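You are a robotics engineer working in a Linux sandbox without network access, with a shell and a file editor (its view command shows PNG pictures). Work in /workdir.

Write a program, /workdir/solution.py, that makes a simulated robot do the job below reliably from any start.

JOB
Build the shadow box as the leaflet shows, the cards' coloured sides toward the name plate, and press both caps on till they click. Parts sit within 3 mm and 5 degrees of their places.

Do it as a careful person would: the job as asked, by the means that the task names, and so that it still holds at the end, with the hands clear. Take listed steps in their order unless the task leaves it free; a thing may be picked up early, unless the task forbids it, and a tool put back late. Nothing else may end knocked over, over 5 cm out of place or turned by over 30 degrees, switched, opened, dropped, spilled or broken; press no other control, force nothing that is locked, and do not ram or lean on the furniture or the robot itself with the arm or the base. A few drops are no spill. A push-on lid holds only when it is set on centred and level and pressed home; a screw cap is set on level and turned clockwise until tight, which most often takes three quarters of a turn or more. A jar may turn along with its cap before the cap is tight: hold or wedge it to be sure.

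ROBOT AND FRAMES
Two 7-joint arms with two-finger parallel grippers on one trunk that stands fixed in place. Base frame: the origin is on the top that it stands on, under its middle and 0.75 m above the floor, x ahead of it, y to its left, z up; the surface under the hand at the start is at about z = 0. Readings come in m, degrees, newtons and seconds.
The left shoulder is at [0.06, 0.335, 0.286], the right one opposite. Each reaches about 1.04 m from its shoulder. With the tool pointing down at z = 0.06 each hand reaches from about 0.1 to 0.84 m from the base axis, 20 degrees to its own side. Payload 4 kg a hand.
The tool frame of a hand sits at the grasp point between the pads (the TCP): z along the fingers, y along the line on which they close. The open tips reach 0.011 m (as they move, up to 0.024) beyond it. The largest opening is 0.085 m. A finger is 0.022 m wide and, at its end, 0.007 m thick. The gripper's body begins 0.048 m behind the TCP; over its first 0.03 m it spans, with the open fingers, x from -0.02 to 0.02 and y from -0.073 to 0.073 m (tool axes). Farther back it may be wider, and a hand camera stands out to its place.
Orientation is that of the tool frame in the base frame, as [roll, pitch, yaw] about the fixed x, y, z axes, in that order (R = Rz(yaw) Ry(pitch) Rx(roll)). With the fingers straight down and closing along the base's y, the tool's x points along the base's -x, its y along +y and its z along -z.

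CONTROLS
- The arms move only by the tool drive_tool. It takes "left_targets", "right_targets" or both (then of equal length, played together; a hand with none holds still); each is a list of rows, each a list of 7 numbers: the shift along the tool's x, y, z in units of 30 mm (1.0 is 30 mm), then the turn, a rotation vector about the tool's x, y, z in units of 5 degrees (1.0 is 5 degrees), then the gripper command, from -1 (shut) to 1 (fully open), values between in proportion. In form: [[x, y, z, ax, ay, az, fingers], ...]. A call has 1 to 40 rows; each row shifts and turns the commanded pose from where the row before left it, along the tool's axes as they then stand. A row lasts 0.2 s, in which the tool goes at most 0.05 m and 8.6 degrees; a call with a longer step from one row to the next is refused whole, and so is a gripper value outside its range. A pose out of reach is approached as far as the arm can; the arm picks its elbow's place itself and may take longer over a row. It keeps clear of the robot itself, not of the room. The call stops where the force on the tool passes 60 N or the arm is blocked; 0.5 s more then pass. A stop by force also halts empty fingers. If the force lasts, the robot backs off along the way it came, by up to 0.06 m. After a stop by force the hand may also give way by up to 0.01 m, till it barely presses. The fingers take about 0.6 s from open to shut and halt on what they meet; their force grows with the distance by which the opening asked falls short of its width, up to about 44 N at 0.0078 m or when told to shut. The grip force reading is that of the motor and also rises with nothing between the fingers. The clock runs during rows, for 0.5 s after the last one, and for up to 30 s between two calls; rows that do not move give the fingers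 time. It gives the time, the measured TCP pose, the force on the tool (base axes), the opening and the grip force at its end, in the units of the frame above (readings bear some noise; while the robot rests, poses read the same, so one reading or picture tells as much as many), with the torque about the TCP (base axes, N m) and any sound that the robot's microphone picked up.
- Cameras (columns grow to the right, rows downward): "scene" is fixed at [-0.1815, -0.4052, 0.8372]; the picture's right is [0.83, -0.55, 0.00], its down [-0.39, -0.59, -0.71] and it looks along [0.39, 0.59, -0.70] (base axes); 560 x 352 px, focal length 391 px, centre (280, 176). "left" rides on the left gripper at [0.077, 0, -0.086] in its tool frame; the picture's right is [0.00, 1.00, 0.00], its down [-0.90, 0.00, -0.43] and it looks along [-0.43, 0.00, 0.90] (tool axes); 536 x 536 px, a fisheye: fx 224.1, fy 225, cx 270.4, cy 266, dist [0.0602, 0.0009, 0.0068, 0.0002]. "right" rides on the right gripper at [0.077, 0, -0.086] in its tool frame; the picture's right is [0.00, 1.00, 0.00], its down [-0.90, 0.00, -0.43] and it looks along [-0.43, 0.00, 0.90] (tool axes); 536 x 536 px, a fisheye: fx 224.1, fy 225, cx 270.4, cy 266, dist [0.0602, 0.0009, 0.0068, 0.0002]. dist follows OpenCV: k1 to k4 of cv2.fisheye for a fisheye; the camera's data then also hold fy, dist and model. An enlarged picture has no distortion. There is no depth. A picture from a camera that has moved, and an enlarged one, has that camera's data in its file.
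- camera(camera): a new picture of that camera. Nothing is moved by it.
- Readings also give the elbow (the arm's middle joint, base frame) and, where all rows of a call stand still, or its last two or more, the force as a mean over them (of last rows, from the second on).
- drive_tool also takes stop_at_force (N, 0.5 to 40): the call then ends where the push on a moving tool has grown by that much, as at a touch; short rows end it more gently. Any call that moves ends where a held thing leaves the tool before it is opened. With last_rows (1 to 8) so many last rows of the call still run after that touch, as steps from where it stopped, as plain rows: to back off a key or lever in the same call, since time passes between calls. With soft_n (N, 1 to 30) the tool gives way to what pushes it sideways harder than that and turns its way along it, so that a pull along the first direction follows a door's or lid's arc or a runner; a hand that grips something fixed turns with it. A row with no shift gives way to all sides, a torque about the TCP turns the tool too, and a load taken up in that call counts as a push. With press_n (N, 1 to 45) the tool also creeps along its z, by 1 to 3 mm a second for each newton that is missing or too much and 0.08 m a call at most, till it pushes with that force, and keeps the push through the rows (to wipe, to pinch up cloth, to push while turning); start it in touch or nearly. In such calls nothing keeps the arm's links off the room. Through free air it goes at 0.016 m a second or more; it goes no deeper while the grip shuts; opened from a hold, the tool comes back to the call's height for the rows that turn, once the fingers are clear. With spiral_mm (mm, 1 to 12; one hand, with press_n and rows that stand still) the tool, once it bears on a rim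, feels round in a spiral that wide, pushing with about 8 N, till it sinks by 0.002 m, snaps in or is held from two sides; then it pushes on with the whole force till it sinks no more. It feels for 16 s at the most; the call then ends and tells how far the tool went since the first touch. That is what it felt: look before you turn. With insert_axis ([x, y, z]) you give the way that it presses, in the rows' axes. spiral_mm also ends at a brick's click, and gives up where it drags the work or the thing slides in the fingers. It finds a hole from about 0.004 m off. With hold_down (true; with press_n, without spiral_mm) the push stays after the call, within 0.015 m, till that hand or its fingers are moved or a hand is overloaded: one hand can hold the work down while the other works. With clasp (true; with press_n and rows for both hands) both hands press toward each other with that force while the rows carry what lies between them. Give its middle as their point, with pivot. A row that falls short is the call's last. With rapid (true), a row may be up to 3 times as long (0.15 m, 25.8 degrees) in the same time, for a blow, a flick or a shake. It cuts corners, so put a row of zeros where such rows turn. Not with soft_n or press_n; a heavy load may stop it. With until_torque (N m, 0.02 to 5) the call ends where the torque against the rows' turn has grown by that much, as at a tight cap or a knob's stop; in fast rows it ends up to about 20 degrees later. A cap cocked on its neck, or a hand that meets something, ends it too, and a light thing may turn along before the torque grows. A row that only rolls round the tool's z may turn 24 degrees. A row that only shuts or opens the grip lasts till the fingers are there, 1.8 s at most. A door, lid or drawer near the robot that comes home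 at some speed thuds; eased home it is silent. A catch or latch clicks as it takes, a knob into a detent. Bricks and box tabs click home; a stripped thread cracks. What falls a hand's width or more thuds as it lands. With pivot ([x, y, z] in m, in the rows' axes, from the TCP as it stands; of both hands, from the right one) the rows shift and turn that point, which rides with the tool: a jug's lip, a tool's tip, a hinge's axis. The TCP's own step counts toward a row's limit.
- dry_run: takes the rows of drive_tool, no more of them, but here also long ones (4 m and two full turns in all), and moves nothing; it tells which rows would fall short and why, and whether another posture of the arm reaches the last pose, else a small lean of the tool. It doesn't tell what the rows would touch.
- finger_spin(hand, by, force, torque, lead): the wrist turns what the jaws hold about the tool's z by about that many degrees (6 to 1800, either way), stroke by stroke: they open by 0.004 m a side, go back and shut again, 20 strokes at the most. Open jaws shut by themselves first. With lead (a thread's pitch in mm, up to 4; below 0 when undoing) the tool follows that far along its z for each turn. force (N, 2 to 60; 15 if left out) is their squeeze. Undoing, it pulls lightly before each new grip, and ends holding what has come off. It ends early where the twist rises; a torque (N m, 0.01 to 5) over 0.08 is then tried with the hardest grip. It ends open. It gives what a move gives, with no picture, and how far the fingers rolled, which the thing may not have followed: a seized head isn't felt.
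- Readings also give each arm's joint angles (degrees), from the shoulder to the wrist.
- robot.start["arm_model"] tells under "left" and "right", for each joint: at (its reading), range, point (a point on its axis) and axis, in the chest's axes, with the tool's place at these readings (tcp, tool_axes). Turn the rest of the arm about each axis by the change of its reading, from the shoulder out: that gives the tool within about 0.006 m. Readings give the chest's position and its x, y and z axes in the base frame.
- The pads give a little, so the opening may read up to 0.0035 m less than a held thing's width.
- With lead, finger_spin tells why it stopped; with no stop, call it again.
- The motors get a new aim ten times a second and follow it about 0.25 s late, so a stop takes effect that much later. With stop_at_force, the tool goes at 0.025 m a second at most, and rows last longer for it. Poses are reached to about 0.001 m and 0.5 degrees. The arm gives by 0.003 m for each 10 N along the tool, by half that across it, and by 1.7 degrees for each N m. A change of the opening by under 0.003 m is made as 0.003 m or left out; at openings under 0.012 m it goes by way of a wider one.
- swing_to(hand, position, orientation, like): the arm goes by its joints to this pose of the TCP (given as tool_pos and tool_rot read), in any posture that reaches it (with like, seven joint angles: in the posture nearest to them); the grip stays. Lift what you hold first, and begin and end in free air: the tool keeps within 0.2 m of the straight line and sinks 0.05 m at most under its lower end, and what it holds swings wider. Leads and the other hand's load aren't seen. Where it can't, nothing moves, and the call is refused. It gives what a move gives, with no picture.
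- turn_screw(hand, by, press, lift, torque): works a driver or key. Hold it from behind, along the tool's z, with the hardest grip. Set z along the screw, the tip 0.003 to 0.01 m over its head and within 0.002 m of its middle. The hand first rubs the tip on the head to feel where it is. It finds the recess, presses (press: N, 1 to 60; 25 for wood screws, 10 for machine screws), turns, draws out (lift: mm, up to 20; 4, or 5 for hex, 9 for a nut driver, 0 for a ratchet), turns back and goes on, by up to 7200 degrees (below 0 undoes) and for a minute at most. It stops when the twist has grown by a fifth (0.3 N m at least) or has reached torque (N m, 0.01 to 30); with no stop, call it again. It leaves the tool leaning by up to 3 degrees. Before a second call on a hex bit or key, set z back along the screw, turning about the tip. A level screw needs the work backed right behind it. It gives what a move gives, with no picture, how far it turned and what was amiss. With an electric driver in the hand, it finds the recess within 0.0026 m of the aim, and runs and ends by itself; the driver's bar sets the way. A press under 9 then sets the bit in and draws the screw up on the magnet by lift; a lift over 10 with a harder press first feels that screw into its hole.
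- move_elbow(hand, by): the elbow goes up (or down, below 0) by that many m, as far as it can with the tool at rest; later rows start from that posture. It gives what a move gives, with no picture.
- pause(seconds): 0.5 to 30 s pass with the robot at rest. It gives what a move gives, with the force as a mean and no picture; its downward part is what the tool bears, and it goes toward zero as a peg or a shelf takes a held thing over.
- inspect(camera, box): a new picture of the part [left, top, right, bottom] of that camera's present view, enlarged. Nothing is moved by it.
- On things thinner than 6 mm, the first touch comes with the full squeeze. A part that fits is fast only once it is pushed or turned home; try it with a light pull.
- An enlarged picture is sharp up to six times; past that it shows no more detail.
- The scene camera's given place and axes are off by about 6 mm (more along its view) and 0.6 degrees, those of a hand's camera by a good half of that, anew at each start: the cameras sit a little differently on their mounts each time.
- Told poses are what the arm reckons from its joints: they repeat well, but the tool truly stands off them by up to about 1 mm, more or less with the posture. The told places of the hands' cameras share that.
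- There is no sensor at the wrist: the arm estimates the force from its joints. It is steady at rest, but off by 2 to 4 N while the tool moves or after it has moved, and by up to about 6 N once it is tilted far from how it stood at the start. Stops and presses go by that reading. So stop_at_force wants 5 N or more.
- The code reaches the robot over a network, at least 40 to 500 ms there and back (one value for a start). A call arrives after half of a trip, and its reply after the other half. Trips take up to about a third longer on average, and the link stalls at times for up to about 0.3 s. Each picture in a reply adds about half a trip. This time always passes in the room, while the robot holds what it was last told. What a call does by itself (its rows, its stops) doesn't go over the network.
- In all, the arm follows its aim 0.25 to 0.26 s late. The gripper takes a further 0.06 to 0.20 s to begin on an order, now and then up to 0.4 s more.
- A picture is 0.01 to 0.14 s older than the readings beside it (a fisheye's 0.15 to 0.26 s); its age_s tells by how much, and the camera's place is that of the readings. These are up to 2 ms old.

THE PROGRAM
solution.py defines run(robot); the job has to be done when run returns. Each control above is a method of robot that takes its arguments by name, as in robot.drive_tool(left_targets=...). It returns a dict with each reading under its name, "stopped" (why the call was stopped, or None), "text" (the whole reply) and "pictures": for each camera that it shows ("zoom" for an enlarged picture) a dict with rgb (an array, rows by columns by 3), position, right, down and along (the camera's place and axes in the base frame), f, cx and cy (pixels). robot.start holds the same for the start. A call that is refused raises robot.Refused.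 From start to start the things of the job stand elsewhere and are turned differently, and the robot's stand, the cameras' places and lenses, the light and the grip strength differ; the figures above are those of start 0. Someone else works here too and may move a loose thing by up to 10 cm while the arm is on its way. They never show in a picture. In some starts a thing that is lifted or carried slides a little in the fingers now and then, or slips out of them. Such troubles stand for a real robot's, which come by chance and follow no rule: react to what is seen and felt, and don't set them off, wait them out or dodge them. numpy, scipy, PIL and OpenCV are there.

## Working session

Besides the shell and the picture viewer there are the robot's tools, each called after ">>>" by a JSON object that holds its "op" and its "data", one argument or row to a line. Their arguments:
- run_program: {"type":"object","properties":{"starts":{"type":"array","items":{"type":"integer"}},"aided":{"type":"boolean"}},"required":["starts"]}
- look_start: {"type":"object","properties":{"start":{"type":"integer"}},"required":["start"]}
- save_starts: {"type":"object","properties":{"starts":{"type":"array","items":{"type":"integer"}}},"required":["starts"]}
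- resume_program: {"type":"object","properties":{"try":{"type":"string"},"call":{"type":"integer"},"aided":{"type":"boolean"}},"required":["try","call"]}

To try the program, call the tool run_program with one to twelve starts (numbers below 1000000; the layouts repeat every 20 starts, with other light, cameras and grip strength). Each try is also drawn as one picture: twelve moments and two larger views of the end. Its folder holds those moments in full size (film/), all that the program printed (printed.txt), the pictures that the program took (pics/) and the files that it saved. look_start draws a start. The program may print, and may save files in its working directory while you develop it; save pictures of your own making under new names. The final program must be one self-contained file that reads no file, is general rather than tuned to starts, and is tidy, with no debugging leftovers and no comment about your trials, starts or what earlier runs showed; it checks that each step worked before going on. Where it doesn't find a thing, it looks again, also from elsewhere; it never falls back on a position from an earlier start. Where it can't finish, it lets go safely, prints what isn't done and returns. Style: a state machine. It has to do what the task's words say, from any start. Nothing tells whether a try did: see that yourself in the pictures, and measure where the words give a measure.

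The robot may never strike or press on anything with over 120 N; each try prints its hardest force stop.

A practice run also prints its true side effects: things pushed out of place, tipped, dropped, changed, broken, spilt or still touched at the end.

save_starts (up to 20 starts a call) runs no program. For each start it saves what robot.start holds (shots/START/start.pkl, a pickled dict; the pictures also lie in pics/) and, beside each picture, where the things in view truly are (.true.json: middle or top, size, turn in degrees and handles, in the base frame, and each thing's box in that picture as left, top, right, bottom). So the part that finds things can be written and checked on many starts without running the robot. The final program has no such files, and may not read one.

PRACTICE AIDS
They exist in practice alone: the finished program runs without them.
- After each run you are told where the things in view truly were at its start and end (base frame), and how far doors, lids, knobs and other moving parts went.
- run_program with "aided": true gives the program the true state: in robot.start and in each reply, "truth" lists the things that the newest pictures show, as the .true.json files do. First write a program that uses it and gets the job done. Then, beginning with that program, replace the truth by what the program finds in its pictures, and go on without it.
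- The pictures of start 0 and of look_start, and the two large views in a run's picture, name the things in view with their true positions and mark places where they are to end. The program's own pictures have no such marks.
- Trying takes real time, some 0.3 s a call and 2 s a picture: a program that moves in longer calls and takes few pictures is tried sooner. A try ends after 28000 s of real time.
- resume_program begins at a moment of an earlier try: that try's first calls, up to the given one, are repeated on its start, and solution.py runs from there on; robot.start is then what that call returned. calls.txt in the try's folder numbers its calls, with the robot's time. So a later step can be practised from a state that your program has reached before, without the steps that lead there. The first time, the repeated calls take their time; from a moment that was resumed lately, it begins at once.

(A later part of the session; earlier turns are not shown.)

```bash
cd /workdir; cat src/40_parts.py src/42_cards.py
```

```text
# ------------------------------------------------------------------ the frame
# Its axes: x across the walls, y from the name plate to the back, the origin on the table between the pins.

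WALL_TOP, FLOOR, PIN_TOP = 126.5 * MM, 15.4 * MM, 142.5 * MM
WALL_OUT, WALL_END, APRON = 98 * MM, 72 * MM, 94.1 * MM
RIB_IN, RIB_OUT, RIB_HALF, RIB_END = 74.6 * MM, 80.8 * MM, 6.42 * MM, 70.85 * MM
SLOT_PITCH, PIN_X = 19 * MM, 89.5 * MM
RIB_SPANS = [(max(y - RIB_HALF, -RIB_END), min(y + RIB_HALF, RIB_END)) for y in (np.arange(8) - 3.5) * SLOT_PITCH]
RIB_SPANS[0], RIB_SPANS[-1] = (-RIB_END, RIB_SPANS[0][1]), (RIB_SPANS[-1][0], RIB_END)
FRAME_BOX = box_corners((-0.106, -0.082, 0.11), (0.106, 0.082, 0.14))
FRAME_LAYERS = [
    (WALL_TOP, "dark", 0.35, [(-0.096, -0.084, -0.07, 0.07), (0.084, 0.096, -0.07, 0.07)]),
    (WALL_TOP, "wood", 0.45, [(x - 0.003, x + 0.003, *span) for x in (-0.0777, 0.0777) for span in RIB_SPANS]),
    (WALL_TOP, "wood", -0.3, [(x - 0.003, x + 0.003, y - 0.002, y + 0.002)
                              for x in (-0.079, 0.079) for y in (np.arange(7) - 3) * SLOT_PITCH]),
    (FLOOR, "wood", 0.2, [(-0.042, 0.042, -0.09, -0.073)])]


def frame_outline(eye):
    edges = []
    for side in (-1, 1):
        x = side * X
        if side * eye[0] < WALL_OUT:
            edges += [edge((side * WALL_OUT, end * 0.02, WALL_TOP), (side * WALL_OUT, end * 0.07, WALL_TOP), x, ANY_STEP, 5 * MM)
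                      for end in (-1, 1)]
        edges += [edge((side * 0.083, end * WALL_END, WALL_TOP), (side * 0.097, end * WALL_END, WALL_TOP), end * Y, ANY_STEP)
                  for end in (-1, 1) if end * eye[1] < WALL_END]
        inner, outer = side * RIB_IN, side * RIB_OUT
        for near, far in RIB_SPANS:
            edges += [edge((outer, near, WALL_TOP), (outer, far, WALL_TOP), x, DARKER, 4 * MM, 2 * MM),
                      edge((inner, near, WALL_TOP), (inner, far, WALL_TOP), -x, DARKER, 8 * MM, 3 * MM),
                      edge((inner, near, WALL_TOP), (outer, near, WALL_TOP), -Y, DARKER, trim=2 * MM),
                      edge((inner, far, WALL_TOP), (outer, far, WALL_TOP), Y, DARKER, trim=2 * MM)]
        edges.append(ring(np.array([side * PIN_X, 0, PIN_TOP]), 2 * MM, DARKER, 8))
    return np.vstack(edges)


def covered(view, frame, point):
    """Whether the frame stands on the line of sight to a point."""
    local = apply(inv(frame), np.linspace(point, view.eye, 60))
    return bool(np.any(np.all(np.abs(local) < (WALL_OUT + 0.01, APRON + 0.005, PIN_TOP + 0.015), axis=1)))


def slot_pose(index):
    """Where the middle of a card's top edge belongs; slot 0 is at the back."""
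    return shift(y=(3 - index) * SLOT_PITCH, z=FLOOR + CARD_HEIGHT)


def lock_frame(view, guess, spins=(0,)):
    """The frame's pose with all six freedoms, from a guess that may be a rib's width off; None where no frame fits."""
    def fit(T):
        return fit_outline([view], frame_outline, T, [8 * MM] * 3 + [0.6 * DEG] * 2 + [3 * DEG], np.array([5, 3, 1.5, 0.8, 0.5]) * MM)

    fits = [fit(guess)]
    if fits[0][1] < 0.88:
        x, y = guess[:2, 3]
        yaws = yaw_of(guess) + np.add.outer(spins, np.arange(-12, 13, 2) * DEG).ravel()
        fits += [fit(T) for _, T in search(view, FRAME_LAYERS, yaws, (x - 0.16, x + 0.16, y - 0.16, y + 0.16), 3, 2 * MM)]
    T, share = max(fits, key=lambda fitted: fitted[1])
    return T if share > 0.55 else None


def solve_mount(told, frame, tools, sightings):
    """The camera's pose on the tool and the frame's pose that agree best with the frame's poses as the camera saw them."""
    top = shift(z=WALL_TOP)

    def unpack(v):
        return told @ twist(v[:6]), frame @ flat(v[6], v[7], 0, v[8])

    def misses(v):
        camera, placed = unpack(v)
        seen = [untwist(inv(placed @ top) @ tool @ camera @ sighting @ top) / np.repeat([0.5 * MM, 0.1 * DEG], 3)
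                for tool, sighting in zip(tools, sightings)]
        return np.concatenate(seen + [v[:6] / np.repeat([4 * MM, 0.4 * DEG], 3)])

    return unpack(least_squares(misses, np.zeros(9), x_scale=MM).x)


# ------------------------------------------------------------------ the cards
# A card's axes: x along its top edge, y toward its white back, the origin in the middle of the top edge.

CARD_HALF, CARD_HEIGHT, CARD_THICKNESS = 80 * MM, 110 * MM, 3 * MM
BACK = CARD_THICKNESS / 2
CARD_CORNERS = np.array([(x, 0, z) for x in (-CARD_HALF, CARD_HALF) for z in (-CARD_HEIGHT, 0)])
STAND_PITCH, STAND_FLOOR = 36 * MM, 8 * MM
STAND_TOP = STAND_FLOOR + CARD_HEIGHT
STAND_BOX = box_corners((-0.115, -0.14, 0), (0.115, 0.14, 0))
# The leaflet's order, from the back slot to the name plate: each colour's hue and its least and greatest saturation.
CARD_COLOURS = {"blue": (207, 0.25, 0.6), "pink": (346, 0.12, 0.36), "orange": (24, 0.48, 0.9), "red": (358, 0.38, 0.85),
                "purple": (278, 0.27, 0.8), "teal": (179, 0.14, 0.9), "gold": (48, 0.16, 0.8)}
CARD_NAMES = list(CARD_COLOURS)


def white_from(name):
    """Where the white layer begins: the sky is printed on white card, the others are of two layers."""
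    return -BACK if name == "blue" else 0.0


def stand_layers(places):
    """The looks of the stand, with cards at the given distances from its middle."""
    return [(STAND_TOP, "line", 0.7, [(-0.078, 0.078, y - 0.002, y + 0.002) for y in places]),
            (STAND_FLOOR, "vivid", 0.3, [(-0.088, 0.088, -0.123, 0.123)])]


def white_ridge(view, T, xs, ys):
    """How much whiter than its two sides the picture is, on a grid in the x-y plane of T; masked where it is hidden."""
    points = apply(T, np.dstack([*np.meshgrid(xs, ys, indexing="ij"), np.zeros((len(xs), len(ys)))]))
    middle, left, right = (view.sample(view.project(points + side * MM * T[:3, 1]), view.image[..., 3]) for side in (0, -2.2, 2.2))
    return np.ma.array(np.clip(middle - np.maximum(left, right), -10, 60), mask=~view.shows(points))


def white_lines(view, T, sideways, slant, count):
    """The plainest white lines in the x-y plane of T that run within `slant` of its x axis, as poses along them."""
    step = 0.25 * MM
    xs, ys, slopes = np.arange(-70, 71, 2) * MM, np.arange(-sideways, sideways, step), np.arange(-slant, slant, 0.2 * DEG)
    ridge = ndimage.uniform_filter1d(white_ridge(view, T, xs, ys).filled(0), 5, axis=1)
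    shifts = np.round(np.outer(slopes, xs) / step).astype(int)
    strength = np.array([np.mean([np.roll(row, -n) for row, n in zip(ridge, moves)], 0) for moves in shifts])
    lines = []
    for _ in range(count):
        slope, place = np.unravel_index(strength.argmax(), strength.shape)
        lines.append(T @ shift(y=ys[place]) @ turn(Z, slopes[slope]))
        strength[:, np.abs(ys - ys[place]) < 4 * MM] = -np.inf
    return lines


def fit_top_edge(views, line, front, slack, ends=()):
    """The pose of a card whose white layer runs along a line, and the share of that layer's outline that fits."""
    outline = [edge((-CARD_HALF, y, 0), (CARD_HALF, y, 0), side * Y, LESS_WHITE, 4 * MM, 3 * MM) for y, side in ((front, -1), (BACK, 1))]
    outline += [edge((end * CARD_HALF, front, 0), (end * CARD_HALF, BACK, 0), end * X, LESS_WHITE, 0.15 * MM, 0.5 * MM) for end in ends]
    return fit_outline(views, lambda _: np.vstack(outline), line @ shift(y=-(front + BACK) / 2), slack, np.array([1.2, 0.7, 0.5]) * MM)


def colour_miss(colour, hue, least, most):
    """How unlike a hue within a range of saturations a colour is; about 1 for a fair match."""
    red, green, blue = colour / colour.max()
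    tint = complex(red - (green + blue) / 2, 0.866 * (green - blue)) * np.exp(-1j * hue * DEG)
    tint *= np.ptp([red, green, blue]) / max(abs(tint), 1e-6)
    return min(abs(tint - np.clip(tint.real, least, most)) / (0.02 + 0.1 * abs(tint)), 5.0)


def card_miss(view, T, name):
    """How unlike the named card, with its coloured side toward -y, the card at T looks. 0 to 1 is a fair match."""
    def colour(y, z):
        points = apply(T, [(x, y, z) for x in np.linspace(-0.07, 0.07, 40)])
        seen = view.shows(points)
        return np.median(view.colours(points[seen] if seen.any() else points), 0) + 1

    eye, white, grey = apply(inv(T), view.eye), colour(BACK / 2, 0), (207, 0, 0.08)
    layer = colour_miss(colour(-0.55 * BACK, 0) / white, *(CARD_COLOURS[name] if white_from(name) == 0 else grey))
    face = colour(np.copysign(BACK, eye[1]), -6 * MM) / white
    face = colour_miss(face, *CARD_COLOURS[name]) if eye[1] < 0 else min(5.0, max(0.0, np.ptp(face) / face.max() - 0.24) / 0.06)
    weight = ramp(abs(eye[1]) / eye[2], 0.1, 0.25)
    return (layer + weight * face) / (1 + weight)


# Cards on the stand, seen from two sides

def top_edges(views, stand):
    """The lines in space along which both views show a card's top edge, each as a pose in the middle of the edge."""
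    edges, xs = [], np.arange(-135, 135, 0.5) * MM
    for first, second in itertools.product(*(white_lines(view, stand, 0.165, 12 * DEG, 12) for view in views)):
        normal = np.cross(first[:3, 0], first[:3, 3] - views[0].eye)
        rays = apply(second, np.outer((-CARD_HALF, CARD_HALF), X)) - views[1].eye
        ends = views[1].eye + rays * ((views[0].eye - views[1].eye) @ normal / (rays @ normal))[:, None]
        if np.all((ends[:, 2] > STAND_TOP - 0.02) & (ends[:, 2] < STAND_TOP + 0.045)):
            along = unit(ends[1] - ends[0])
            across = unit(np.cross(Z, along))
            line = pose(np.column_stack([along, across, np.cross(along, across)]), ends.mean(0))
            white = np.ma.array([white_ridge(view, line, xs, np.array([-0.4, 0, 0.4]) * MM).max(1) > 20 for view in views])
            fit = ndimage.uniform_filter1d((white - 0.5).filled(0).sum(0), np.sum(np.abs(xs) < CARD_HALF), mode="constant")
            middle = xs[fit.argmax()]
            if white[:, np.abs(xs - middle) < CARD_HALF].mean(1).filled(0).min() > 0.65:
                edges.append(line @ shift(x=middle))
    return edges


def leaning(views, T):
    """The pose of a card that doesn't stand in its slot, turned about its top edge till its ends show where they should."""
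    ends = np.vstack([edge((x, 0, -0.005), (x, 0, -0.075), unit(x * X), ANY_STEP) for x in (-CARD_HALF, CARD_HALF)])

    def evidence(angle):
        return np.mean([find_edges(view, T @ turn(X, angle), ends, 1.2 * MM, 5)[2] for view in views]) + 0.15 * (angle == 0)

    return T @ turn(X, max(np.arange(-30, 31) * DEG, key=evidence))


def read_card(views, line):
    """For a top edge: how unlike each of the leaflet's cards its card is, and the card's pose if it is that one."""
    misses, poses = np.full(len(CARD_NAMES), np.inf), [None] * len(CARD_NAMES)
    in_slot = np.abs(apply(line, CARD_CORNERS[1::2])[:, 2] - STAND_TOP).max() < 10 * MM
    line = levelled(line, STAND_TOP) if in_slot else line
    for front in (0.0, -BACK):
        T, share = fit_top_edge(views, line, front, [2 * MM, MM, 2 * MM, 0, DEG, DEG], (-1, 1))
        T = T if in_slot else leaning(views, T)
        for facing in (T, T @ shift(y=front + BACK) @ turn(Z, np.pi)):
            for index, name in enumerate(CARD_NAMES):
                miss = np.mean([card_miss(view, facing, name) for view in views]) + 4 * ramp(share, 0.65, 0.25) + 0.5 * (not in_slot)
                if white_from(name) == front and miss < misses[index]:
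                    misses[index], poses[index] = miss, levelled(facing, STAND_TOP) if in_slot else facing
    return misses, poses


# A card seen edge-on from beyond one end, as the hand that takes it sees it

def sight_angles(eye, points):
    return np.arctan2(points[..., 0] - eye[0], eye[2] - points[..., 2])


def corner_marks(view, T, corner):
    """The sight angles near a corner's at which the look of the card's edge changes sharply, each with what it is worth."""
    eye = apply(inv(T), view.eye)
    distance, expected = np.linalg.norm(corner - eye), sight_angles(eye, corner)
    angles = expected + np.arange(-0.03, 0.03, 0.5 * distance / view.focal[0]) / distance
    places = eye * [1, 0, 1] + distance * np.column_stack([np.sin(angles), 0 * angles, -np.cos(angles)])

    def steps(y):
        look = np.log(view.colours(apply(T, places[:, None] + np.linspace(y - 0.45, y + 0.45, 7)[:, None] * MM * Y)).mean(1) + 30)
        sharp, soft = (ndimage.gaussian_filter1d(look, width, axis=0, order=1) for width in (2.5, 9))
        return np.linalg.norm(sharp - soft, axis=1)

    strength = np.hypot(steps(-0.7), steps(0.7))
    peaks = (strength == ndimage.maximum_filter1d(strength, 25)) & view.shows(apply(T, places))
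    noise = np.percentile(strength, 35) + 1e-4
    if corner[2] < 0 or corner[0] * eye[0] < 0:
        # Where the card ends, a step that runs on to both sides belongs to what lies behind it.
        strength = strength - 1.4 * ndimage.maximum_filter1d(np.minimum(steps(-3.2), steps(3.2)), 9)
    worth = np.log(np.clip(strength / noise, 1, 25))
    rank = np.where(peaks, worth - np.abs(angles - expected) * distance / 0.015, -np.inf)
    return [(angles[i], worth[i]) for i in np.argsort(-rank)[:4] if peaks[i] and worth[i] > 1]


def fit_corners(views, guess, corners, slack, pivot=0 * X):
    """Moves a card within its plane till its corners, each in its own view, lie on marks.

    slack is the expected slide along its x and z and the expected swing about the pivot.
    Gives the pose and which of the corners were found.
    """
    eye = apply(inv(guess), views[0].eye)
    scale, order = np.linalg.norm(corners - eye, axis=1) / (0.2 * MM), np.sign(eye[0])

    def moved(v):
        return shift(*pivot + (v[0] * slack[0], 0, v[1] * slack[1])) @ turn(Y, v[2] * slack[2]) @ shift(*-pivot)

    fits = []
    for marks in itertools.product(*(corner_marks(view, guess, corner) + [(np.nan, 0.8)] for view, corner in zip(views, corners))):
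        angles, worth = np.transpose(marks)
        found = np.isfinite(angles)
        if np.all(order * np.diff(angles[found]) < -0.3 * DEG):
            fit = least_squares(lambda v: np.r_[v, ((sight_angles(eye, apply(moved(v), corners)) - angles) * scale)[found]], np.zeros(3))
            fits.append((fit.cost - worth.sum(), guess @ moved(fit.x), found))
    return min(fits, key=lambda fit: fit[0])[1:]


def card_outline(eye, front):
    """A card's silhouette and the line between its layers."""
    half, corner = BACK + 0.05 * MM, np.copysign(CARD_HALF, eye[0]) * X
    edges = [box_outline((-CARD_HALF, -half, -CARD_HEIGHT), (CARD_HALF, half, 0), eye, ANY_STEP, 2 * MM)]
    edges[0][edges[0][:, 1] > 0, 9:] = DARKER
    if front == 0:
        edges += [edge(corner, -corner, -Y, LESS_WHITE, 2 * MM), edge(corner, corner - CARD_HEIGHT * Z, -Y, LESS_WHITE, 3 * MM)]
    return np.vstack(edges)


def pinched(held):
    """The pose in the tool's axes that a card takes when the fingers shut on it."""
    normal = np.sign(held[1, 1]) * Y
    along = unit(held[:3, 0] * [1, 0, 1])
    return pose(np.column_stack([along, normal, np.cross(along, normal)]), held[:3, 3] * [1, 0, 1])
```

```bash
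cd /workdir; cat src/45_parts.py src/50_arm.py src/58_plan.py
```

```text
# ------------------------------------------------------------------ the roof
# Its axes: x along the handle, the origin in the middle of the plate's underside.

ROOF_HALF, ROOF_THICKNESS, HOLE_RADIUS = np.array([98, 72]) * MM, 6 * MM, 3.9 * MM
HANDLE_HALF, HANDLE_TOP = np.array([34, 7.7]) * MM, 24 * MM
ROOF_REST, ROOF_TOP = 16 * MM, WALL_TOP + ROOF_THICKNESS
ROOF_RIM = np.array([(*ROOF_HALF * (x, y), 0) for x in (-1, -0.5, 0, 0.5, 1) for y in (-1, 0, 1) if max(abs(x), abs(y)) == 1])
ROOF_LAYERS = [(ROOF_REST + HANDLE_TOP, "wood", 0.5, [(-0.032, 0.032, -0.006, 0.006)]),
               (ROOF_REST, "pale", 0.5, [(-0.09, 0.09, 0.025, 0.065), (-0.09, 0.09, -0.065, -0.025),
                                         (-0.09, -0.05, -0.03, 0.03), (0.05, 0.09, -0.03, 0.03)]),
               (ROOF_REST + HANDLE_TOP, "wood", -0.3, [(-0.045, 0.045, 0.012, 0.02), (-0.045, 0.045, -0.02, -0.012),
                                                       (-0.05, -0.041, -0.02, 0.02), (0.041, 0.05, -0.02, 0.02)])]


def handle_outline(eye):
    return box_outline((*-HANDLE_HALF, ROOF_THICKNESS), (*HANDLE_HALF, HANDLE_TOP), eye, LESS_WARM, 2 * MM)


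def roof_outline(eye):
    plate = box_outline((*-ROOF_HALF, 0), (*ROOF_HALF, ROOF_THICKNESS), eye, ANY_STEP, 4 * MM)
    plate = plate[np.abs(plate[:, 5]) < 0.5]
    handle = handle_outline(eye)
    return np.vstack([plate, handle[::3]] + [ring(np.array([x, 0, ROOF_THICKNESS]), HOLE_RADIUS, ANY_STEP, 12) for x in (-PIN_X, PIN_X)])


def lock_roof(view, guess):
    """The roof's pose from a level guess; it may lie aslant, one edge on the table. None where no roof fits."""
    x, y = guess[:2, 3]
    yaws = yaw_of(guess) + np.arange(-20, 21, 2) * DEG
    level = raised(search(view, ROOF_LAYERS, yaws, (x - 0.14, x + 0.14, y - 0.14, y + 0.14), cell=1.5 * MM)[0][1], ROOF_REST)
    handle = shift(z=HANDLE_TOP)
    fits = [fit_outline([view], roof_outline, level @ handle @ turn(axis, 8 * DEG) @ inv(handle), [8 * MM] * 3 + [5 * DEG] * 3,
                        np.array([8, 6, 4, 2.5, 1.5, 1, 0.7]) * MM, least=1.5) for axis in (0 * X, X, -X, Y, -Y)]
    T, share = max(fits, key=lambda fit: fit[1])
    return T if share > 0.55 else None


# ------------------------------------------------------------------ the caps
# A cap's axes: z from its open end to its crown, the origin in the middle of the open end.

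CAP_RADIUS, CAP_SHOULDER, CAP_HEIGHT, CAP_CROWN = 9 * MM, 16 * MM, 20 * MM, 5 * MM
CAP_CORNERS = box_corners((-CAP_RADIUS, -CAP_RADIUS, 0), (CAP_RADIUS, CAP_RADIUS, CAP_HEIGHT))
CAP_LAYERS = [(14 * MM, "gold", 1.0, [(-0.008, 0.008, -0.008, 0.008)]),
              (14 * MM, "gold", -0.7, [(-0.02, 0.02, 0.016, 0.02), (-0.02, 0.02, -0.02, -0.016),
                                       (0.016, 0.02, -0.02, 0.02), (-0.02, -0.016, -0.02, 0.02)])]
BOARD_TOP = 8 * MM


def turned_outline(eye, radius, shoulder, crown, height):
    """The silhouette of a brass cylinder with a bevelled top, and the rim of its crown."""
    profile = [(0, 0), (radius, 0), (radius, shoulder), (crown, height), (0, height)]
    outward = ring(0 * Z, 1, ANY_STEP, 40)[:, 6:9]
    normals = [unit(outward * (z1 - z0) + Z * (r0 - r1)) for (r0, z0), (r1, z1) in zip(profile, profile[1:])]
    facing = [np.sum(normal * (eye - outward * r - Z * z), 1) > 0 for normal, (r, z) in zip(normals, profile)]
    edges = []
    for i in (1, 2, 3):
        rim = ring(profile[i][1] * Z, profile[i][0], BLUER, 40)
        rim[:, 6:9] = np.where(facing[i][:, None], normals[i - 1], normals[i])
        edges.append(rim[facing[i - 1] != facing[i]])
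    edges.append(ring(height * Z, crown, ANY_STEP, 40)[facing[2] & facing[3]])
    if np.hypot(*eye[:2]) > 2 * radius:
        for side in (-1, 1):
            angle = np.arctan2(eye[1], eye[0]) + side * np.arccos(radius / np.hypot(*eye[:2]))
            out = np.array([np.cos(angle), np.sin(angle), 0])
            edges.append(edge(radius * out, radius * out + shoulder * Z, out, BLUER, radius / 6))
    return np.vstack(edges)


def cap_outline(eye):
    return turned_outline(eye, CAP_RADIUS, CAP_SHOULDER, CAP_CROWN, CAP_HEIGHT)


def pin_outline(eye):
    """The part of a pin that stands above the roof."""
    edges = turned_outline(eye, 3 * MM, PIN_TOP - ROOF_TOP - 2 * MM, 2 * MM, PIN_TOP - ROOF_TOP)
    return edges[edges[:, 2] > 0.5 * MM]


def fit_cap(view, guess, reaches, tilt=4 * DEG, sideways=4 * MM):
    return fit_outline([view], cap_outline, guess, [sideways, sideways, 4 * MM, tilt, tilt, 0], np.array(reaches) * MM, least=2.0)


def lock_cap(view, spot):
    """The pose of the cap at a spot, standing or lying, on the table or on the board. None where no cap fits.

    The y axis of a lying cap points up.
    """
    x, y = spot[:2]
    found = search(view, CAP_LAYERS, [0], (x - 0.05, x + 0.05, y - 0.05, y + 0.05), count=2, cell=MM)
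    middle = max(found, key=lambda hit: hit[0] - 20 * np.hypot(hit[1][0, 3] - x, hit[1][1, 3] - y))[1][:3, 3] + CAP_LAYERS[0][0] * Z
    fits = []
    for ground in (0, BOARD_TOP):
        centre = shift(*view.on_level(view.project(middle), ground + CAP_RADIUS))
        lying = [turn(Z, heading) @ turn(Y, np.pi / 2) for heading in np.arange(0, 360, 30) * DEG]
        fits += [fit_cap(view, centre @ R @ shift(z=-CAP_RADIUS), (3, 2, 1.2, 0.7, 0.5), 12 * DEG) for R in lying]
        fits += [fit_cap(view, centre @ shift(z=-CAP_RADIUS), (first, 2, 1.2, 0.7, 0.5)) for first in (2, 4)]
    T, share = max(fits, key=lambda fit: fit[1])
    note('cap shares', sorted(round(float(f[1]), 2) for f in fits)[::-1][:6])
    if share < 0.55:
        return None
    axis = T[:3, 2]
    up = unit(np.cross(axis, X if tilt_of(T) < 45 * DEG else np.cross(Z, axis)))
    return pose(np.column_stack([np.cross(up, axis), up, axis]), T[:3, 3])


# ------------------------------------------------------------------ the arms

class Kinematics:
    """The arm as a ball joint, an elbow and a ball joint: good enough to choose postures and grips."""

    SWIVELS = np.radians(np.arange(-75, 76, 15))

    def __init__(self, model, chest):
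        back, points, axes = np.eye(4), [], []
        for angle, point, axis in zip(np.radians(model["at"]), model["point"], model["axis"]):
            point, axis = apply(back, point), back[:3, :3] @ axis
            points.append(point)
            axes.append(axis)
            back = shift(*point) @ turn(unit(axis), -angle) @ shift(*-point) @ back
        tool = back @ pose(np.transpose(model["tool_axes"]), model["tcp"])
        self.signs = np.array([np.sign(axis[1 if i % 2 else 2]) for i, axis in enumerate(axes)])
        self.upright = tool[:3, :3]
        self.shoulder = chest + [points[0][0], points[0][1], points[1][2]]
        self.upper, self.fore, self.hand = np.diff([points[1][2], points[3][2], points[5][2], tool[2, 3]])
        self.limits = np.radians(model["range"])

    def wrist(self, T):
        return T[:3, 3] - self.hand * T[:3, 2]

    def postures(self, T):
        """Joint angles and elbow places that reach T with the elbow up, one for each swivel."""
        line = self.wrist(T) - self.shoulder
        span = np.linalg.norm(line)
        if not abs(self.upper - self.fore) < span < self.upper + self.fore:
            return np.zeros((0, 7)), np.zeros((0, 3))
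        line = line / span
        along = (self.upper ** 2 - self.fore ** 2 + span ** 2) / (2 * span)
        up = unit(Z - line * line[2])
        out = np.outer(np.cos(self.SWIVELS), up) + np.outer(np.sin(self.SWIVELS), np.cross(line, up))
        upper = along * line + np.sqrt(self.upper ** 2 - along ** 2) * out
        fore = unit(line * span - upper)
        hinge = unit(np.cross(upper, fore))
        shoulder = np.stack([np.cross(hinge, unit(upper)), hinge, unit(upper)], -1)
        forearm = np.stack([np.cross(hinge, fore), hinge, fore], -1)
        bend = np.arccos(np.sum(unit(upper) * fore, -1))
        first = self.euler(shoulder, lambda a: np.abs(a[:, 2]))
        last = self.euler(forearm.transpose(0, 2, 1) @ T[:3, :3] @ self.upright.T, lambda a: np.abs(a[:, 0]))
        return np.column_stack([first, bend, last]) * self.signs, self.shoulder + upper

    @staticmethod
    def euler(R, strain):
        """Of the two z-y-z angle sets of each rotation, the one of less strain."""
        a = np.column_stack([np.arctan2(R[:, 1, 2], R[:, 0, 2]), np.arccos(np.clip(R[:, 2, 2], -1, 1)),
                             np.arctan2(R[:, 2, 1], -R[:, 2, 0])])
        b = wrap(a * [1, -1, 1] + [np.pi, 0, np.pi])
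        return np.where((strain(a) <= strain(b))[:, None], a, b)

    def base_balls(self):
        return np.array([[*self.shoulder[:2], z, 0.05] for z in np.linspace(0.03, self.shoulder[2] + 0.03, 7)])

    def arm_balls(self, T, elbows):
        """Balls (x, y, z, radius) that cover the arm from the upper arm on, one set for each elbow place."""
        elbows, wrist = elbows[:, None], self.wrist(T)
        centres = np.concatenate([self.shoulder + (elbows - self.shoulder) * np.linspace(0.2, 1, 6)[:, None],
                                  elbows + (wrist - elbows) * np.linspace(0.2, 1, 5)[:, None]], 1)
        return np.concatenate([centres, np.full(centres.shape[:2] + (1,), 0.048)], -1)


CAMERA_PLACE = (0.077, 0, -0.086)
HAND_BALLS = np.array([[0, 0, -0.25, 0.045], [0, 0, -0.19, 0.045], [0, 0, -0.13, 0.045], [0.05, 0, -0.16, 0.04],
                       [0, 0.035, -0.075, 0.035], [0, -0.035, -0.075, 0.035], [*CAMERA_PLACE, 0.025], [0, 0, -0.02, 0.022]])
MAST_BALLS = np.array([[0, 0, z, 0.06 if z < 0.15 else 0.035] for z in np.arange(0.03, 0.9, 0.05)])


def hand_balls(T, load=()):
    """Balls that cover the hand and the points (in the tool's axes) of what it carries."""
    balls = np.vstack([HAND_BALLS] + [[*point, 0.005] for point in load])
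    return np.c_[apply(T, balls[:, :3]), balls[:, 3]]


def clearance(balls, others):
    """The least distance between the surfaces of two sets of balls."""
    distance = np.linalg.norm(balls[..., :, None, :3] - others[:, :3], axis=-1)
    return (distance - balls[..., :, None, 3] - others[:, 3]).min((-1, -2))


# ------------------------------------------------------------------ planning a carry

def tips_at(point, heading=0.0, lean=0.0, opening=0.0):
    """The tool's pose that puts the fingertips at a point. The camera stands out toward `heading`; `lean` tips it down."""
    return shift(*point) @ turn(Z, heading) @ turn(Y, lean) @ FINGERS_DOWN @ shift(z=-finger_reach(opening))


class Plan:
    """Which hand takes a part, how it holds it (the tool's pose in the part's axes) and how it carries it.

    `seat` is the part's pose in the frame's axes at the end. Where the arm can't fold far enough to take a card all the
    way down, it lets it glide the last `let_go_height` of its slot.
    """

    def __init__(self, hand, part, grip, seat, let_go_height, spin, detour):
        self.hand, self.part, self.grip, self.seat, self.let_go_height = hand, part, grip, seat, let_go_height
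        self.spin, self.detour = spin, detour
        self.joints = None

    def over(self, T):
        return at_height(T, self.part.carry_height)

    def hover(self, frame):
        """The part's pose short of its seat, at which the camera sees both it and the frame."""
        target = self.over(frame @ self.seat)
        stand_off = self.part.stand_off * (1, 1.3, 0.8)[self.part.troubles % 3]
        return shift(*-stand_off * unit((target @ self.grip)[:3, 0] * [1, 1, 0])) @ target

    def way(self, start, goal, back=False):
        """The tool's poses that carry the part from one pose to another, turning it the planned way round."""
        half = -self.spin / 2 if back else self.spin / 2
        spin = half + wrap(yaw_of(goal) - yaw_of(start) - half)
        start, goal = start @ self.grip, goal @ self.grip
        rest = untwist(inv(turn(Z, spin) @ start) @ goal)[3:]
        distance = apart(start, goal)[0]
        count = int(max(3, (abs(spin) + np.linalg.norm(rest)) / (25 * DEG), distance / 0.07))
        poses = []
        for share in np.linspace(0, 1, count + 1)[1:]:
            T = turn(Z, share * spin) @ start @ turn(rest, share)
            bulge = min(self.detour, distance) * np.sin(np.pi * share)
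            T[:3, 3] = (1 - share) * start[:3, 3] + share * goal[:3, 3] + bulge * X
            poses.append(T)
        return poses

    def route(self, frame):
        """All of the tool's poses from the grasp to the release."""
        source, target = self.part.pose, frame @ self.seat
        return ([source @ self.grip, self.over(source) @ self.grip] + self.way(self.over(source), self.hover(frame)) +
                [self.over(target) @ self.grip, raised(target, self.let_go_height) @ self.grip])


def make_plans(hands, part, frame, count=6):
    """The easiest ways to bring a part to a seat, the best first."""
    drafts, found = [], []
    for hand in hands:
        obstacles = hand.obstacles(False)
        for cost, grip in part.grips():
            at_source = hand.strain([part.pose @ grip], obstacles)[0]
            for seat, height in itertools.product(part.seats, part.let_go_heights) if np.isfinite(at_source) else ():
                at_ends = max(at_source, hand.strain([raised(frame @ seat, height) @ grip], obstacles)[0])
                spin = wrap(yaw_of(frame @ seat) - yaw_of(part.pose))
                for spin, detour in itertools.product((spin, spin - np.copysign(2 * np.pi, spin)), (0, 0.08)):
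                    extra = cost + 30 * height + 0.03 * abs(spin) + detour + 0.15 * hand.parked
                    drafts.append((at_ends + extra, extra, obstacles, Plan(hand, part, grip, seat, height, spin, detour)))
    for least, extra, obstacles, plan in sorted(drafts, key=lambda draft: draft[0]):
        if np.isinf(least) or sum(total <= least for total, _ in found) >= count:
            break
        strain, plan.joints = plan.hand.strain(plan.route(frame), obstacles, apply(inv(plan.grip), part.corners))
        if np.isfinite(strain):
            found.append((strain + extra, plan))
    return [plan for _, plan in sorted(found, key=lambda entry: entry[0])[:count]]
```

```bash
cd /workdir; cat src/55_hand.py src/59_kinds.py
```

```text
class Trouble(Exception):
    """A step didn't work; the state machine decides what to try next."""


class Hand:
    """One arm with its gripper and its camera."""

    FULL_OPENING = 0.085
    HIGH = 0.34

    def __init__(self, robot, side, readings, room):
        self.robot, self.side, self.readings, self.room = robot, side, readings, room
        self.kinematics = Kinematics(robot.start["arm_model"][side], np.array(robot.start["chest position"]))
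        self.lens = View(robot.start["pictures"][side])
        self.camera = self.told_camera = inv(self.tool) @ self.lens.pose
        self.calibrated = False
        self.aim = self.tool
        self.opening = self.FULL_OPENING
        self.other = None
        self.heard = ""

    # Readings

    def reading(self, name):
        return np.array(self.readings[f"{self.side}_{name}"])

    @property
    def tool(self):
        rotation = Rotation.from_euler("xyz", self.reading("tool_rot"), degrees=True).as_matrix()
        return pose(rotation, self.reading("tool_pos"))

    @property
    def gap(self):
        return float(self.reading("finger_gap"))

    # Planning

    def obstacles(self, other_too):
        """What this arm has to keep clear of: the mast, the other arm's base and, if asked, the rest of that arm."""
        other = self.other
        balls = [MAST_BALLS, other.kinematics.base_balls()]
        if other_too:
            balls += [hand_balls(other.tool), other.kinematics.arm_balls(other.tool, other.reading("elbow")[None])[0]]
        return np.vstack(balls)

    def strains(self, T, obstacles, load):
        """The postures that reach T and how awkward each one is (infinite where it won't do)."""
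        arm = self.kinematics
        joints, elbows = arm.postures(T)
        balls = hand_balls(T, load)
        if len(joints) == 0 or not self.room.allows(balls):
            return np.zeros((len(arm.SWIVELS), 7)), np.full(len(arm.SWIVELS), np.inf)
        spare = np.minimum(joints - arm.limits[:, 0], arm.limits[:, 1] - joints) / DEG
        spare[:, 3] = np.minimum(4 + 2 * spare[:, 3], joints[:, 3] / DEG - 20)
        room = np.minimum(clearance(arm.arm_balls(T, elbows), obstacles), clearance(balls, np.vstack([obstacles, arm.base_balls()])))
        strain = arm.SWIVELS ** 2 + np.sum(ramp(spare, 25, 0) ** 2, 1) + ramp(room, 0.06, 0.015) ** 2
        return joints, np.where((spare.min(1) > 4) & (room > 0.022), strain, np.inf)

    def strain(self, poses, obstacles, load=()):
        """How awkward it is to pass through the poses in one posture, and the joints to begin with.

        The load is taken up at the first pose.
        """
        total, first, last = 0, None, None
        for T in poses:
            joints, strain = self.strains(T, obstacles, () if first is None else load)
            if last is not None:
                strain = np.where(np.abs(joints[:, 6] - last[:, 6]) < np.pi / 2, strain, np.inf)
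            total = np.maximum(total, strain)
            if np.isinf(total).all():
                return np.inf, None
            first, last = joints if first is None else first, joints
        return total.min(), first[total.argmin()]

    def in_reach(self, poses):
        rows = [self.row(a, b) for a, b in zip([self.aim] + list(poses), poses)]
        return "short" not in self.robot.dry_run(**{self.side + "_targets": rows})["text"]

    def gate(self, T):
        """A high pose near T, well within reach, at which a swing may begin or end."""
        T = at_height(T, max(T[2, 3], self.HIGH))
        x, y, z = self.kinematics.wrist(T) - self.kinematics.shoulder
        out = np.hypot(x, y)
        wanted = np.clip(out, 0.2, np.sqrt(max(0.66 ** 2 - z ** 2, 0.05)))
        return shift(x * (wanted / out - 1), y * (wanted / out - 1)) @ T

    def vantages(self, target, distance, sight=-Z, spread=25 * DEG, other_too=True):
        """Tool poses from which the camera sees `target` from about that far along about `sight`, the best first."""
        obstacles, line = self.obstacles(other_too), np.array([-np.sin(12 * DEG), 0, np.cos(12 * DEG)])
        found = []
        for heading in np.arange(0, 360, 20) * DEG:
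            for pitch in np.arange(-60, 61, 12) * DEG:
                T = turn(Z, heading) @ turn(Y, pitch) @ FINGERS_DOWN
                off = np.arccos(np.clip(T[:3, :3] @ line @ unit(sight), -1, 1))
                if off <= spread:
                    T[:3, 3] = target - T[:3, :3] @ (self.camera[:3, 3] + distance * line)
                    strain = self.strain([T], obstacles)[0] if T[2, 3] > self.room.PARTS_TOP + 0.03 else np.inf
                    if np.isfinite(strain):
                        found.append((strain + 3 * off ** 2 + 0.3 * pitch ** 2 + 0.15 * apart(self.aim, T)[1], len(found), T))
        return [T for _, _, T in sorted(found)]

    # Moving

    def row(self, start, goal):
        v = untwist(inv(start) @ goal)
        return [float(n) for n in (*v[:3] / 0.03, *v[3:] / (5 * DEG), 2 * self.opening / self.FULL_OPENING - 1)]

    def drive(self, poses, **options):
        """Plays one row for each pose. Gives the reason of a stop, or None."""
        for first in range(0, len(poses), 40):
            part = poses[first:first + 40]
            rows = [self.row(a, b) for a, b in zip([self.aim] + part, part)]
            reply = self.robot.drive_tool(**{self.side + "_targets": rows}, **options)
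            self.readings.update(reply)
            self.heard += str(reply.get("heard", ""))
            self.aim = part[-1]
            distance, angle = apart(self.aim, self.tool)
            if reply["stopped"] or distance > 15 * MM or angle > 4 * DEG:
                self.aim = self.tool
                return reply["stopped"] or "fell short"
        return None

    def move(self, *goals, speed=0.2, rest=1, **options):
        """Goes through the poses in straight lines. Gives the reason of a stop, or None."""
        poses = []
        for start, goal in zip((self.aim,) + goals, goals):
            poses += between(start, goal, 0.2 * speed, 8 * DEG)
        return self.drive(poses + [goals[-1]] * rest, **options)

    def go(self, *goals, **options):
        stop = self.move(*goals, **options)
        if stop:
            raise Trouble(f"the {self.side} hand was stopped: {stop}")

    def settle(self, goal, points):
        """Goes to a pose and corrects it till the points (in the tool's axes) read as being in their places."""
        for _ in range(4):
            self.go(goal @ inv(self.tool) @ self.aim, speed=0.08)
            if np.abs(apply(goal, points) - apply(self.tool, points))[:, :2].max() < 0.5 * MM:
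                break

    def set_opening(self, opening):
        self.opening = opening
        self.drive([self.aim] * 4)

    def press(self, force):
        """Pushes along the fingers till that force is reached, and takes the push off again. Gives the pose at the full push."""
        self.drive([self.aim] * 10, press_n=force)
        deepest = self.tool
        self.move(self.aim @ shift(z=-0.01 - 0.7 * MM * force), speed=0.06)
        self.aim = self.tool
        return deepest

    def rise(self):
        """Takes the hand up, clear of everything on the table."""
        if self.aim[2, 3] < self.HIGH - 0.01:
            self.move(at_height(self.aim, max(self.aim[2, 3], self.room.PARTS_TOP + 0.04)), self.gate(self.aim), rest=0)

    def travel(self, goal, like=None):
        """Takes the empty hand to a pose in free air, with the arm in an easy posture."""
        obstacles = self.obstacles(True)
        if like is None and apart(self.aim, goal)[0] < 0.2 and min(self.aim[2, 3], goal[2, 3]) > self.room.PARTS_TOP + 0.03:
            way = between(self.aim, goal, 0.05, 30 * DEG)
            if self.strain([self.aim] + way, obstacles)[0] < 1 and self.in_reach(way):
                return self.go(goal)
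        self.rise()
        gate = self.gate(goal)
        way = [at_height(goal, max(goal[2, 3], self.room.PARTS_TOP + 0.04)), goal]
        joints = self.strain([gate] + way, obstacles)[1]
        joints = like if joints is None else joints
        if joints is None:
            raise Trouble(f"the {self.side} hand has no way to its goal")
        angles = Rotation.from_matrix(gate[:3, :3]).as_euler("xyz", degrees=True)
        try:
            reply = self.robot.swing_to(hand=self.side, position=gate[:3, 3].tolist(), orientation=angles.tolist(),
                                        like=np.degrees(joints).tolist())
        except self.robot.Refused as refusal:
            raise Trouble(f"the {self.side} arm can't swing there: {refusal}")
        self.readings.update(reply)
        self.aim = gate if apart(gate, self.tool)[0] < 3 * MM else self.tool
        if apart(self.aim, goal)[0] > MM:
            if not self.in_reach(way):
                raise Trouble(f"the {self.side} hand can't reach its goal")
            self.go(*way)

    def visit(self, poses):
        """Travels to the first of the poses that the arm can get to."""
        for goal in poses[:4]:
            try:
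                return self.travel(goal)
            except Trouble:
                continue
        raise Trouble(f"the {self.side} hand finds no place to look from")

    @property
    def parking_place(self):
        x, y, _ = self.kinematics.shoulder
        return np.array([x + 0.2, 2 * y, self.HIGH + 0.02])

    @property
    def parked(self):
        return np.linalg.norm(self.aim[:3, 3] - self.parking_place) < 0.02

    def park(self):
        """Takes the hand out to its own side, away from the other arm's work."""
        if not self.parked:
            places = [flat(*self.parking_place, yaw) @ FINGERS_DOWN for yaw in np.arange(4) * np.pi / 2]
            obstacles = self.obstacles(False)
            self.visit(sorted(places, key=lambda T: self.strain([T], obstacles)[0] + 0.1 * apart(self.aim, T)[1]))

    # Looking

    def look(self, points=None):
        """A new picture: the whole view, or an enlarged one that holds the points."""
        if points is None:
            picture = self.robot.camera(camera=self.side)["pictures"][self.side]
        else:
            picture = self.robot.inspect(camera=self.side, box=self.box_around(points))["pictures"]["zoom"]
        return View(picture, self.tool @ self.camera, self.tool, self.gap)

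    def box_around(self, points):
        """The box in the fisheye picture whose enlargement just holds the points."""
        local = apply(inv(self.tool @ self.camera), points)
        plane = np.clip(local[:, :2] / np.maximum(local[:, 2:], 1e-3), -1.6, 1.6)
        middle, half = (plane.min(0) + plane.max(0)) / 2, max(np.ptp(plane, axis=0).max() / 2, 0.2)
        wanted = np.r_[middle - half, middle + half]
        window = wanted.copy()
        for _ in range(12):
            box = np.clip(self.lens.pixels(np.c_[window.reshape(2, 2), [1, 1]]).ravel(), 0, self.lens.size[0])
            rays = self.lens.directions([(u, v) for u in np.linspace(box[0], box[2], 5) for v in np.linspace(box[1], box[3], 5)])
            shown = rays[:, :2] / np.maximum(rays[:, 2:], 0.2)
            window += 0.4 * (wanted - np.r_[shown.min(0), shown.max(0)])
        return [int(round(n)) for n in box]


class Room:
    """The space that the hands may use. The leaflet's easel rises beyond the parts, so they keep high out there."""

    PARTS_TOP = 0.145
    EASEL_TOP = 0.27

    def __init__(self):
        self.parts_end = 0.42

    def allows(self, balls):
        beyond = balls[:, 0] + 0.8 * balls[:, 3] - self.parts_end
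        floor = np.clip(1.45 * beyond, 0, self.EASEL_TOP)
        return bool(np.all((balls[:, 2] - balls[:, 3] > floor) & (beyond < 0.3)))


# ------------------------------------------------------------------ the parts, as the hands deal with them

CARRY_HEIGHT = 0.162


class Part:
    """A thing to be fitted. `pose` is where it lies (None till it is found), `held` its pose in the tool's axes."""

    let_go_heights = (0.0,)

    def __init__(self, name, seats):
        self.name, self.seats = name, seats
        self.pose = self.held = None
        self.fitted = False
        self.troubles = 0

    def hides(self, view, points):
        """Which points of the frame lie behind the part while it is held."""
        return np.zeros(len(points), bool)

    def frame_seen(self, hand, frame, seat):
        """The frame's pose as the hand that carries the part sees it, or None if it isn't near the pose given."""
        T, share = fit_outline([hand.look(apply(frame, FRAME_BOX))], frame_outline, frame, [3 * MM, 3 * MM, 0, 0, 0, 2 * DEG],
                               np.array([3, 1.5, 0.8, 0.5]) * MM, self.hides)
        note('frame', untwist(inv(frame) @ T) * S6, share)
        return T if share > 0.7 else None


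class Card(Part):
    corners, width, opening = CARD_CORNERS, CARD_THICKNESS, 22 * MM
    carry_height, stand_off = CARRY_HEIGHT + CARD_HEIGHT, 45 * MM
    let_go_heights = (0.0, 15 * MM, 30 * MM)

    def __init__(self, colour):
        super().__init__(f"{colour} card", [slot_pose(CARD_NAMES.index(colour))])
        self.colour = colour

    def grips(self):
        """The tool's poses in the part's axes, each with what it costs."""
        grips = []
        for lean, beyond in itertools.product(np.array([0, 10, 19, 27]) * DEG, np.array([17, 35, 52, 70, 85]) * MM):
            offset = CARD_HALF + beyond - apply(tips_at((0, 0, 0), 0, lean), CAMERA_PLACE)[0]
            if offset < 56 * MM - 15 * MM * lean:
                grips += [(0.5 * lean + 12 * beyond, tips_at((end * offset, 0, -14 * MM), (1 - end) * np.pi / 2, lean)) for end in (-1, 1)]
        return grips

    def seen_near(self, hand, guess):
        """The part's pose as the open hand sees it from just above, or None if it isn't near the guess."""
        view = hand.look(apply(guess, box_corners((-0.09, -0.02, 0), (0.09, 0.02, 0))))
        T, share = fit_top_edge(view, guess, white_from(self.colour), 8 * MM, 8 * MM)
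        misses = {name: card_miss(view, T, name) for name in CARD_NAMES}
        note("card seen", untwist(inv(guess) @ T) * S6, share, np.array(list(misses.values())))
        return T if share > 0.4 and misses[self.colour] < min(misses.values()) + 1 else None

    def seen_in(self, hand):
        """The part's pose in the tool's axes, or None if it doesn't show in the fingers."""
        guess = pinched(self.held)
        T, share = fit_held_card(hand.look(apply(hand.tool, held_card_box(guess))), hand.tool @ guess, self.colour)
        note("card held", untwist(inv(hand.tool @ guess) @ T) * S6, share)
        return inv(hand.tool) @ T if share > 0.75 else None


class Roof(Part):
    corners, width, opening = ROOF_RIM, 2 * HANDLE_HALF[1], 40 * MM
    carry_height, stand_off = CARRY_HEIGHT, 55 * MM

    def __init__(self):
        super().__init__("roof", [flat(0, 0, WALL_TOP, yaw) for yaw in (0, np.pi)])

    def grips(self):
        return [(3 * abs(lean), tips_at((0, 0, ROOF_THICKNESS + 2.5 * MM + 11 * MM * np.sin(abs(lean))), heading, lean, self.width))
                for heading in (0, np.pi) for lean in (0, 15 * DEG, -15 * DEG)]

    def fit(self, hand, guess, drops):
        end = np.sign(apply(inv(guess) @ hand.tool, hand.camera[:3, 3])[0])
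        view = hand.look(apply(guess, box_corners((end * 0.02, -0.082, 0), (end * 0.108, 0.082, 0))))
        T, share = max((fit_outline([view], roof_outline, raised(guess, -drop * MM), [4 * MM] * 3 + [3 * DEG] * 3,
                                    np.array([first, 2.5, 1.5, 1, 0.7, 0.5]) * MM, least=1.5) for drop in drops for first in (2.5, 6)),
                       key=lambda fit: fit[1])
        note("roof", untwist(inv(guess) @ T) * S6, share)
        return T if share > 0.5 else None

    def seen_near(self, hand, guess):
        return self.fit(hand, guess, (0, -5, 5))

    def seen_in(self, hand):
        T = self.fit(hand, hand.tool @ self.held, (0, 5, 10))
        return None if T is None else inv(hand.tool) @ T

    def hides(self, view, points):
        eye, points = (apply(inv(view.tool @ self.held), p) for p in (view.eye, points))
        crossing = eye + (points - eye) * eye[2] / (eye[2] - points[:, 2:])
        return np.all(np.abs(crossing[:, :2]) < ROOF_HALF + 4 * MM, axis=1)


class Cap(Part):
    corners, width, opening = CAP_CORNERS, 2 * CAP_RADIUS, 27 * MM
    carry_height, stand_off = CARRY_HEIGHT, 12 * MM

    def __init__(self, name):
        super().__init__(name, [flat(x, 0, ROOF_TOP, yaw) for x in (-PIN_X, PIN_X) for yaw in np.arange(6) * 60 * DEG])
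        self.twin = None

    def grips(self):
        if tilt_of(self.pose) > 45 * DEG:
            grips = [(abs(lean - 40 * DEG), tips_at((0, 11 * MM * np.cos(lean) - 7 * MM, 11 * MM * np.sin(lean)),
                                                    side * np.pi / 2, side * lean, self.width))
                     for side in (-1, 1) for lean in np.array([30, 40, 50, 60]) * DEG]
        else:
            grips = [(2 * abs(lean), tips_at((0, 0, 4 * MM * (1 + np.sin(abs(lean)))), heading, lean, self.width) @
                      shift(x=-7 * MM * np.sign(lean)))
                     for heading in np.arange(12) * 30 * DEG for lean in np.array([0, 20, -20, 35, -35, 45, -45]) * DEG]
        return [(cost + self.crowding(grip), grip) for cost, grip in grips]

    def crowding(self, grip):
        """What it costs that the open fingers come down near the other cap."""
        if self.twin.pose is None:
            return 0.0
        x, y, z = apply(inv(self.pose @ grip) @ self.twin.pose, CAP_RADIUS * Z)
        beyond = [abs(x) - 11 * MM, abs(y) - self.opening / 2 - 12 * MM, z - finger_reach(self.opening)]
        return 4 * ramp(np.linalg.norm(np.maximum(beyond, 0)) - CAP_RADIUS, 15 * MM, 0)

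    def fit(self, hand, guess, starts, **slack):
        view = hand.look(apply(guess, 1.8 * (CAP_CORNERS - 5 * MM * Z)))
        T, share = max((fit_cap(view, start, (3, 2, 1.2, 0.7, 0.4), **slack) for start in starts), key=lambda fit: fit[1])
        note("cap", untwist(inv(guess) @ T) * S6, share)
        return T if share > 0.55 else None

    def seen_near(self, hand, guess):
        return self.fit(hand, guess, [shift(*step) @ guess for step in 4 * MM * np.array([0 * X, X, -X, Y, -Y, Z, -Z])])

    def seen_in(self, hand):
        guess = hand.tool @ self.held
        T = self.fit(hand, guess, [guess, raised(guess, -5 * MM)], sideways=0.8 * MM)
        return None if T is None else inv(hand.tool) @ T

    def frame_seen(self, hand, frame, seat):
        guess = frame @ seat
        view = hand.look(apply(guess, 2 * CAP_CORNERS))
        T, share = fit_outline([view], pin_outline, guess, [3 * MM, 3 * MM, 0, 0, 0, 0], np.array([4, 2.5, 1.5, 0.8, 0.5]) * MM)
        note("pin", untwist(inv(guess) @ T) * S6, share)
        return T @ inv(seat) if share > 0.55 else None
```

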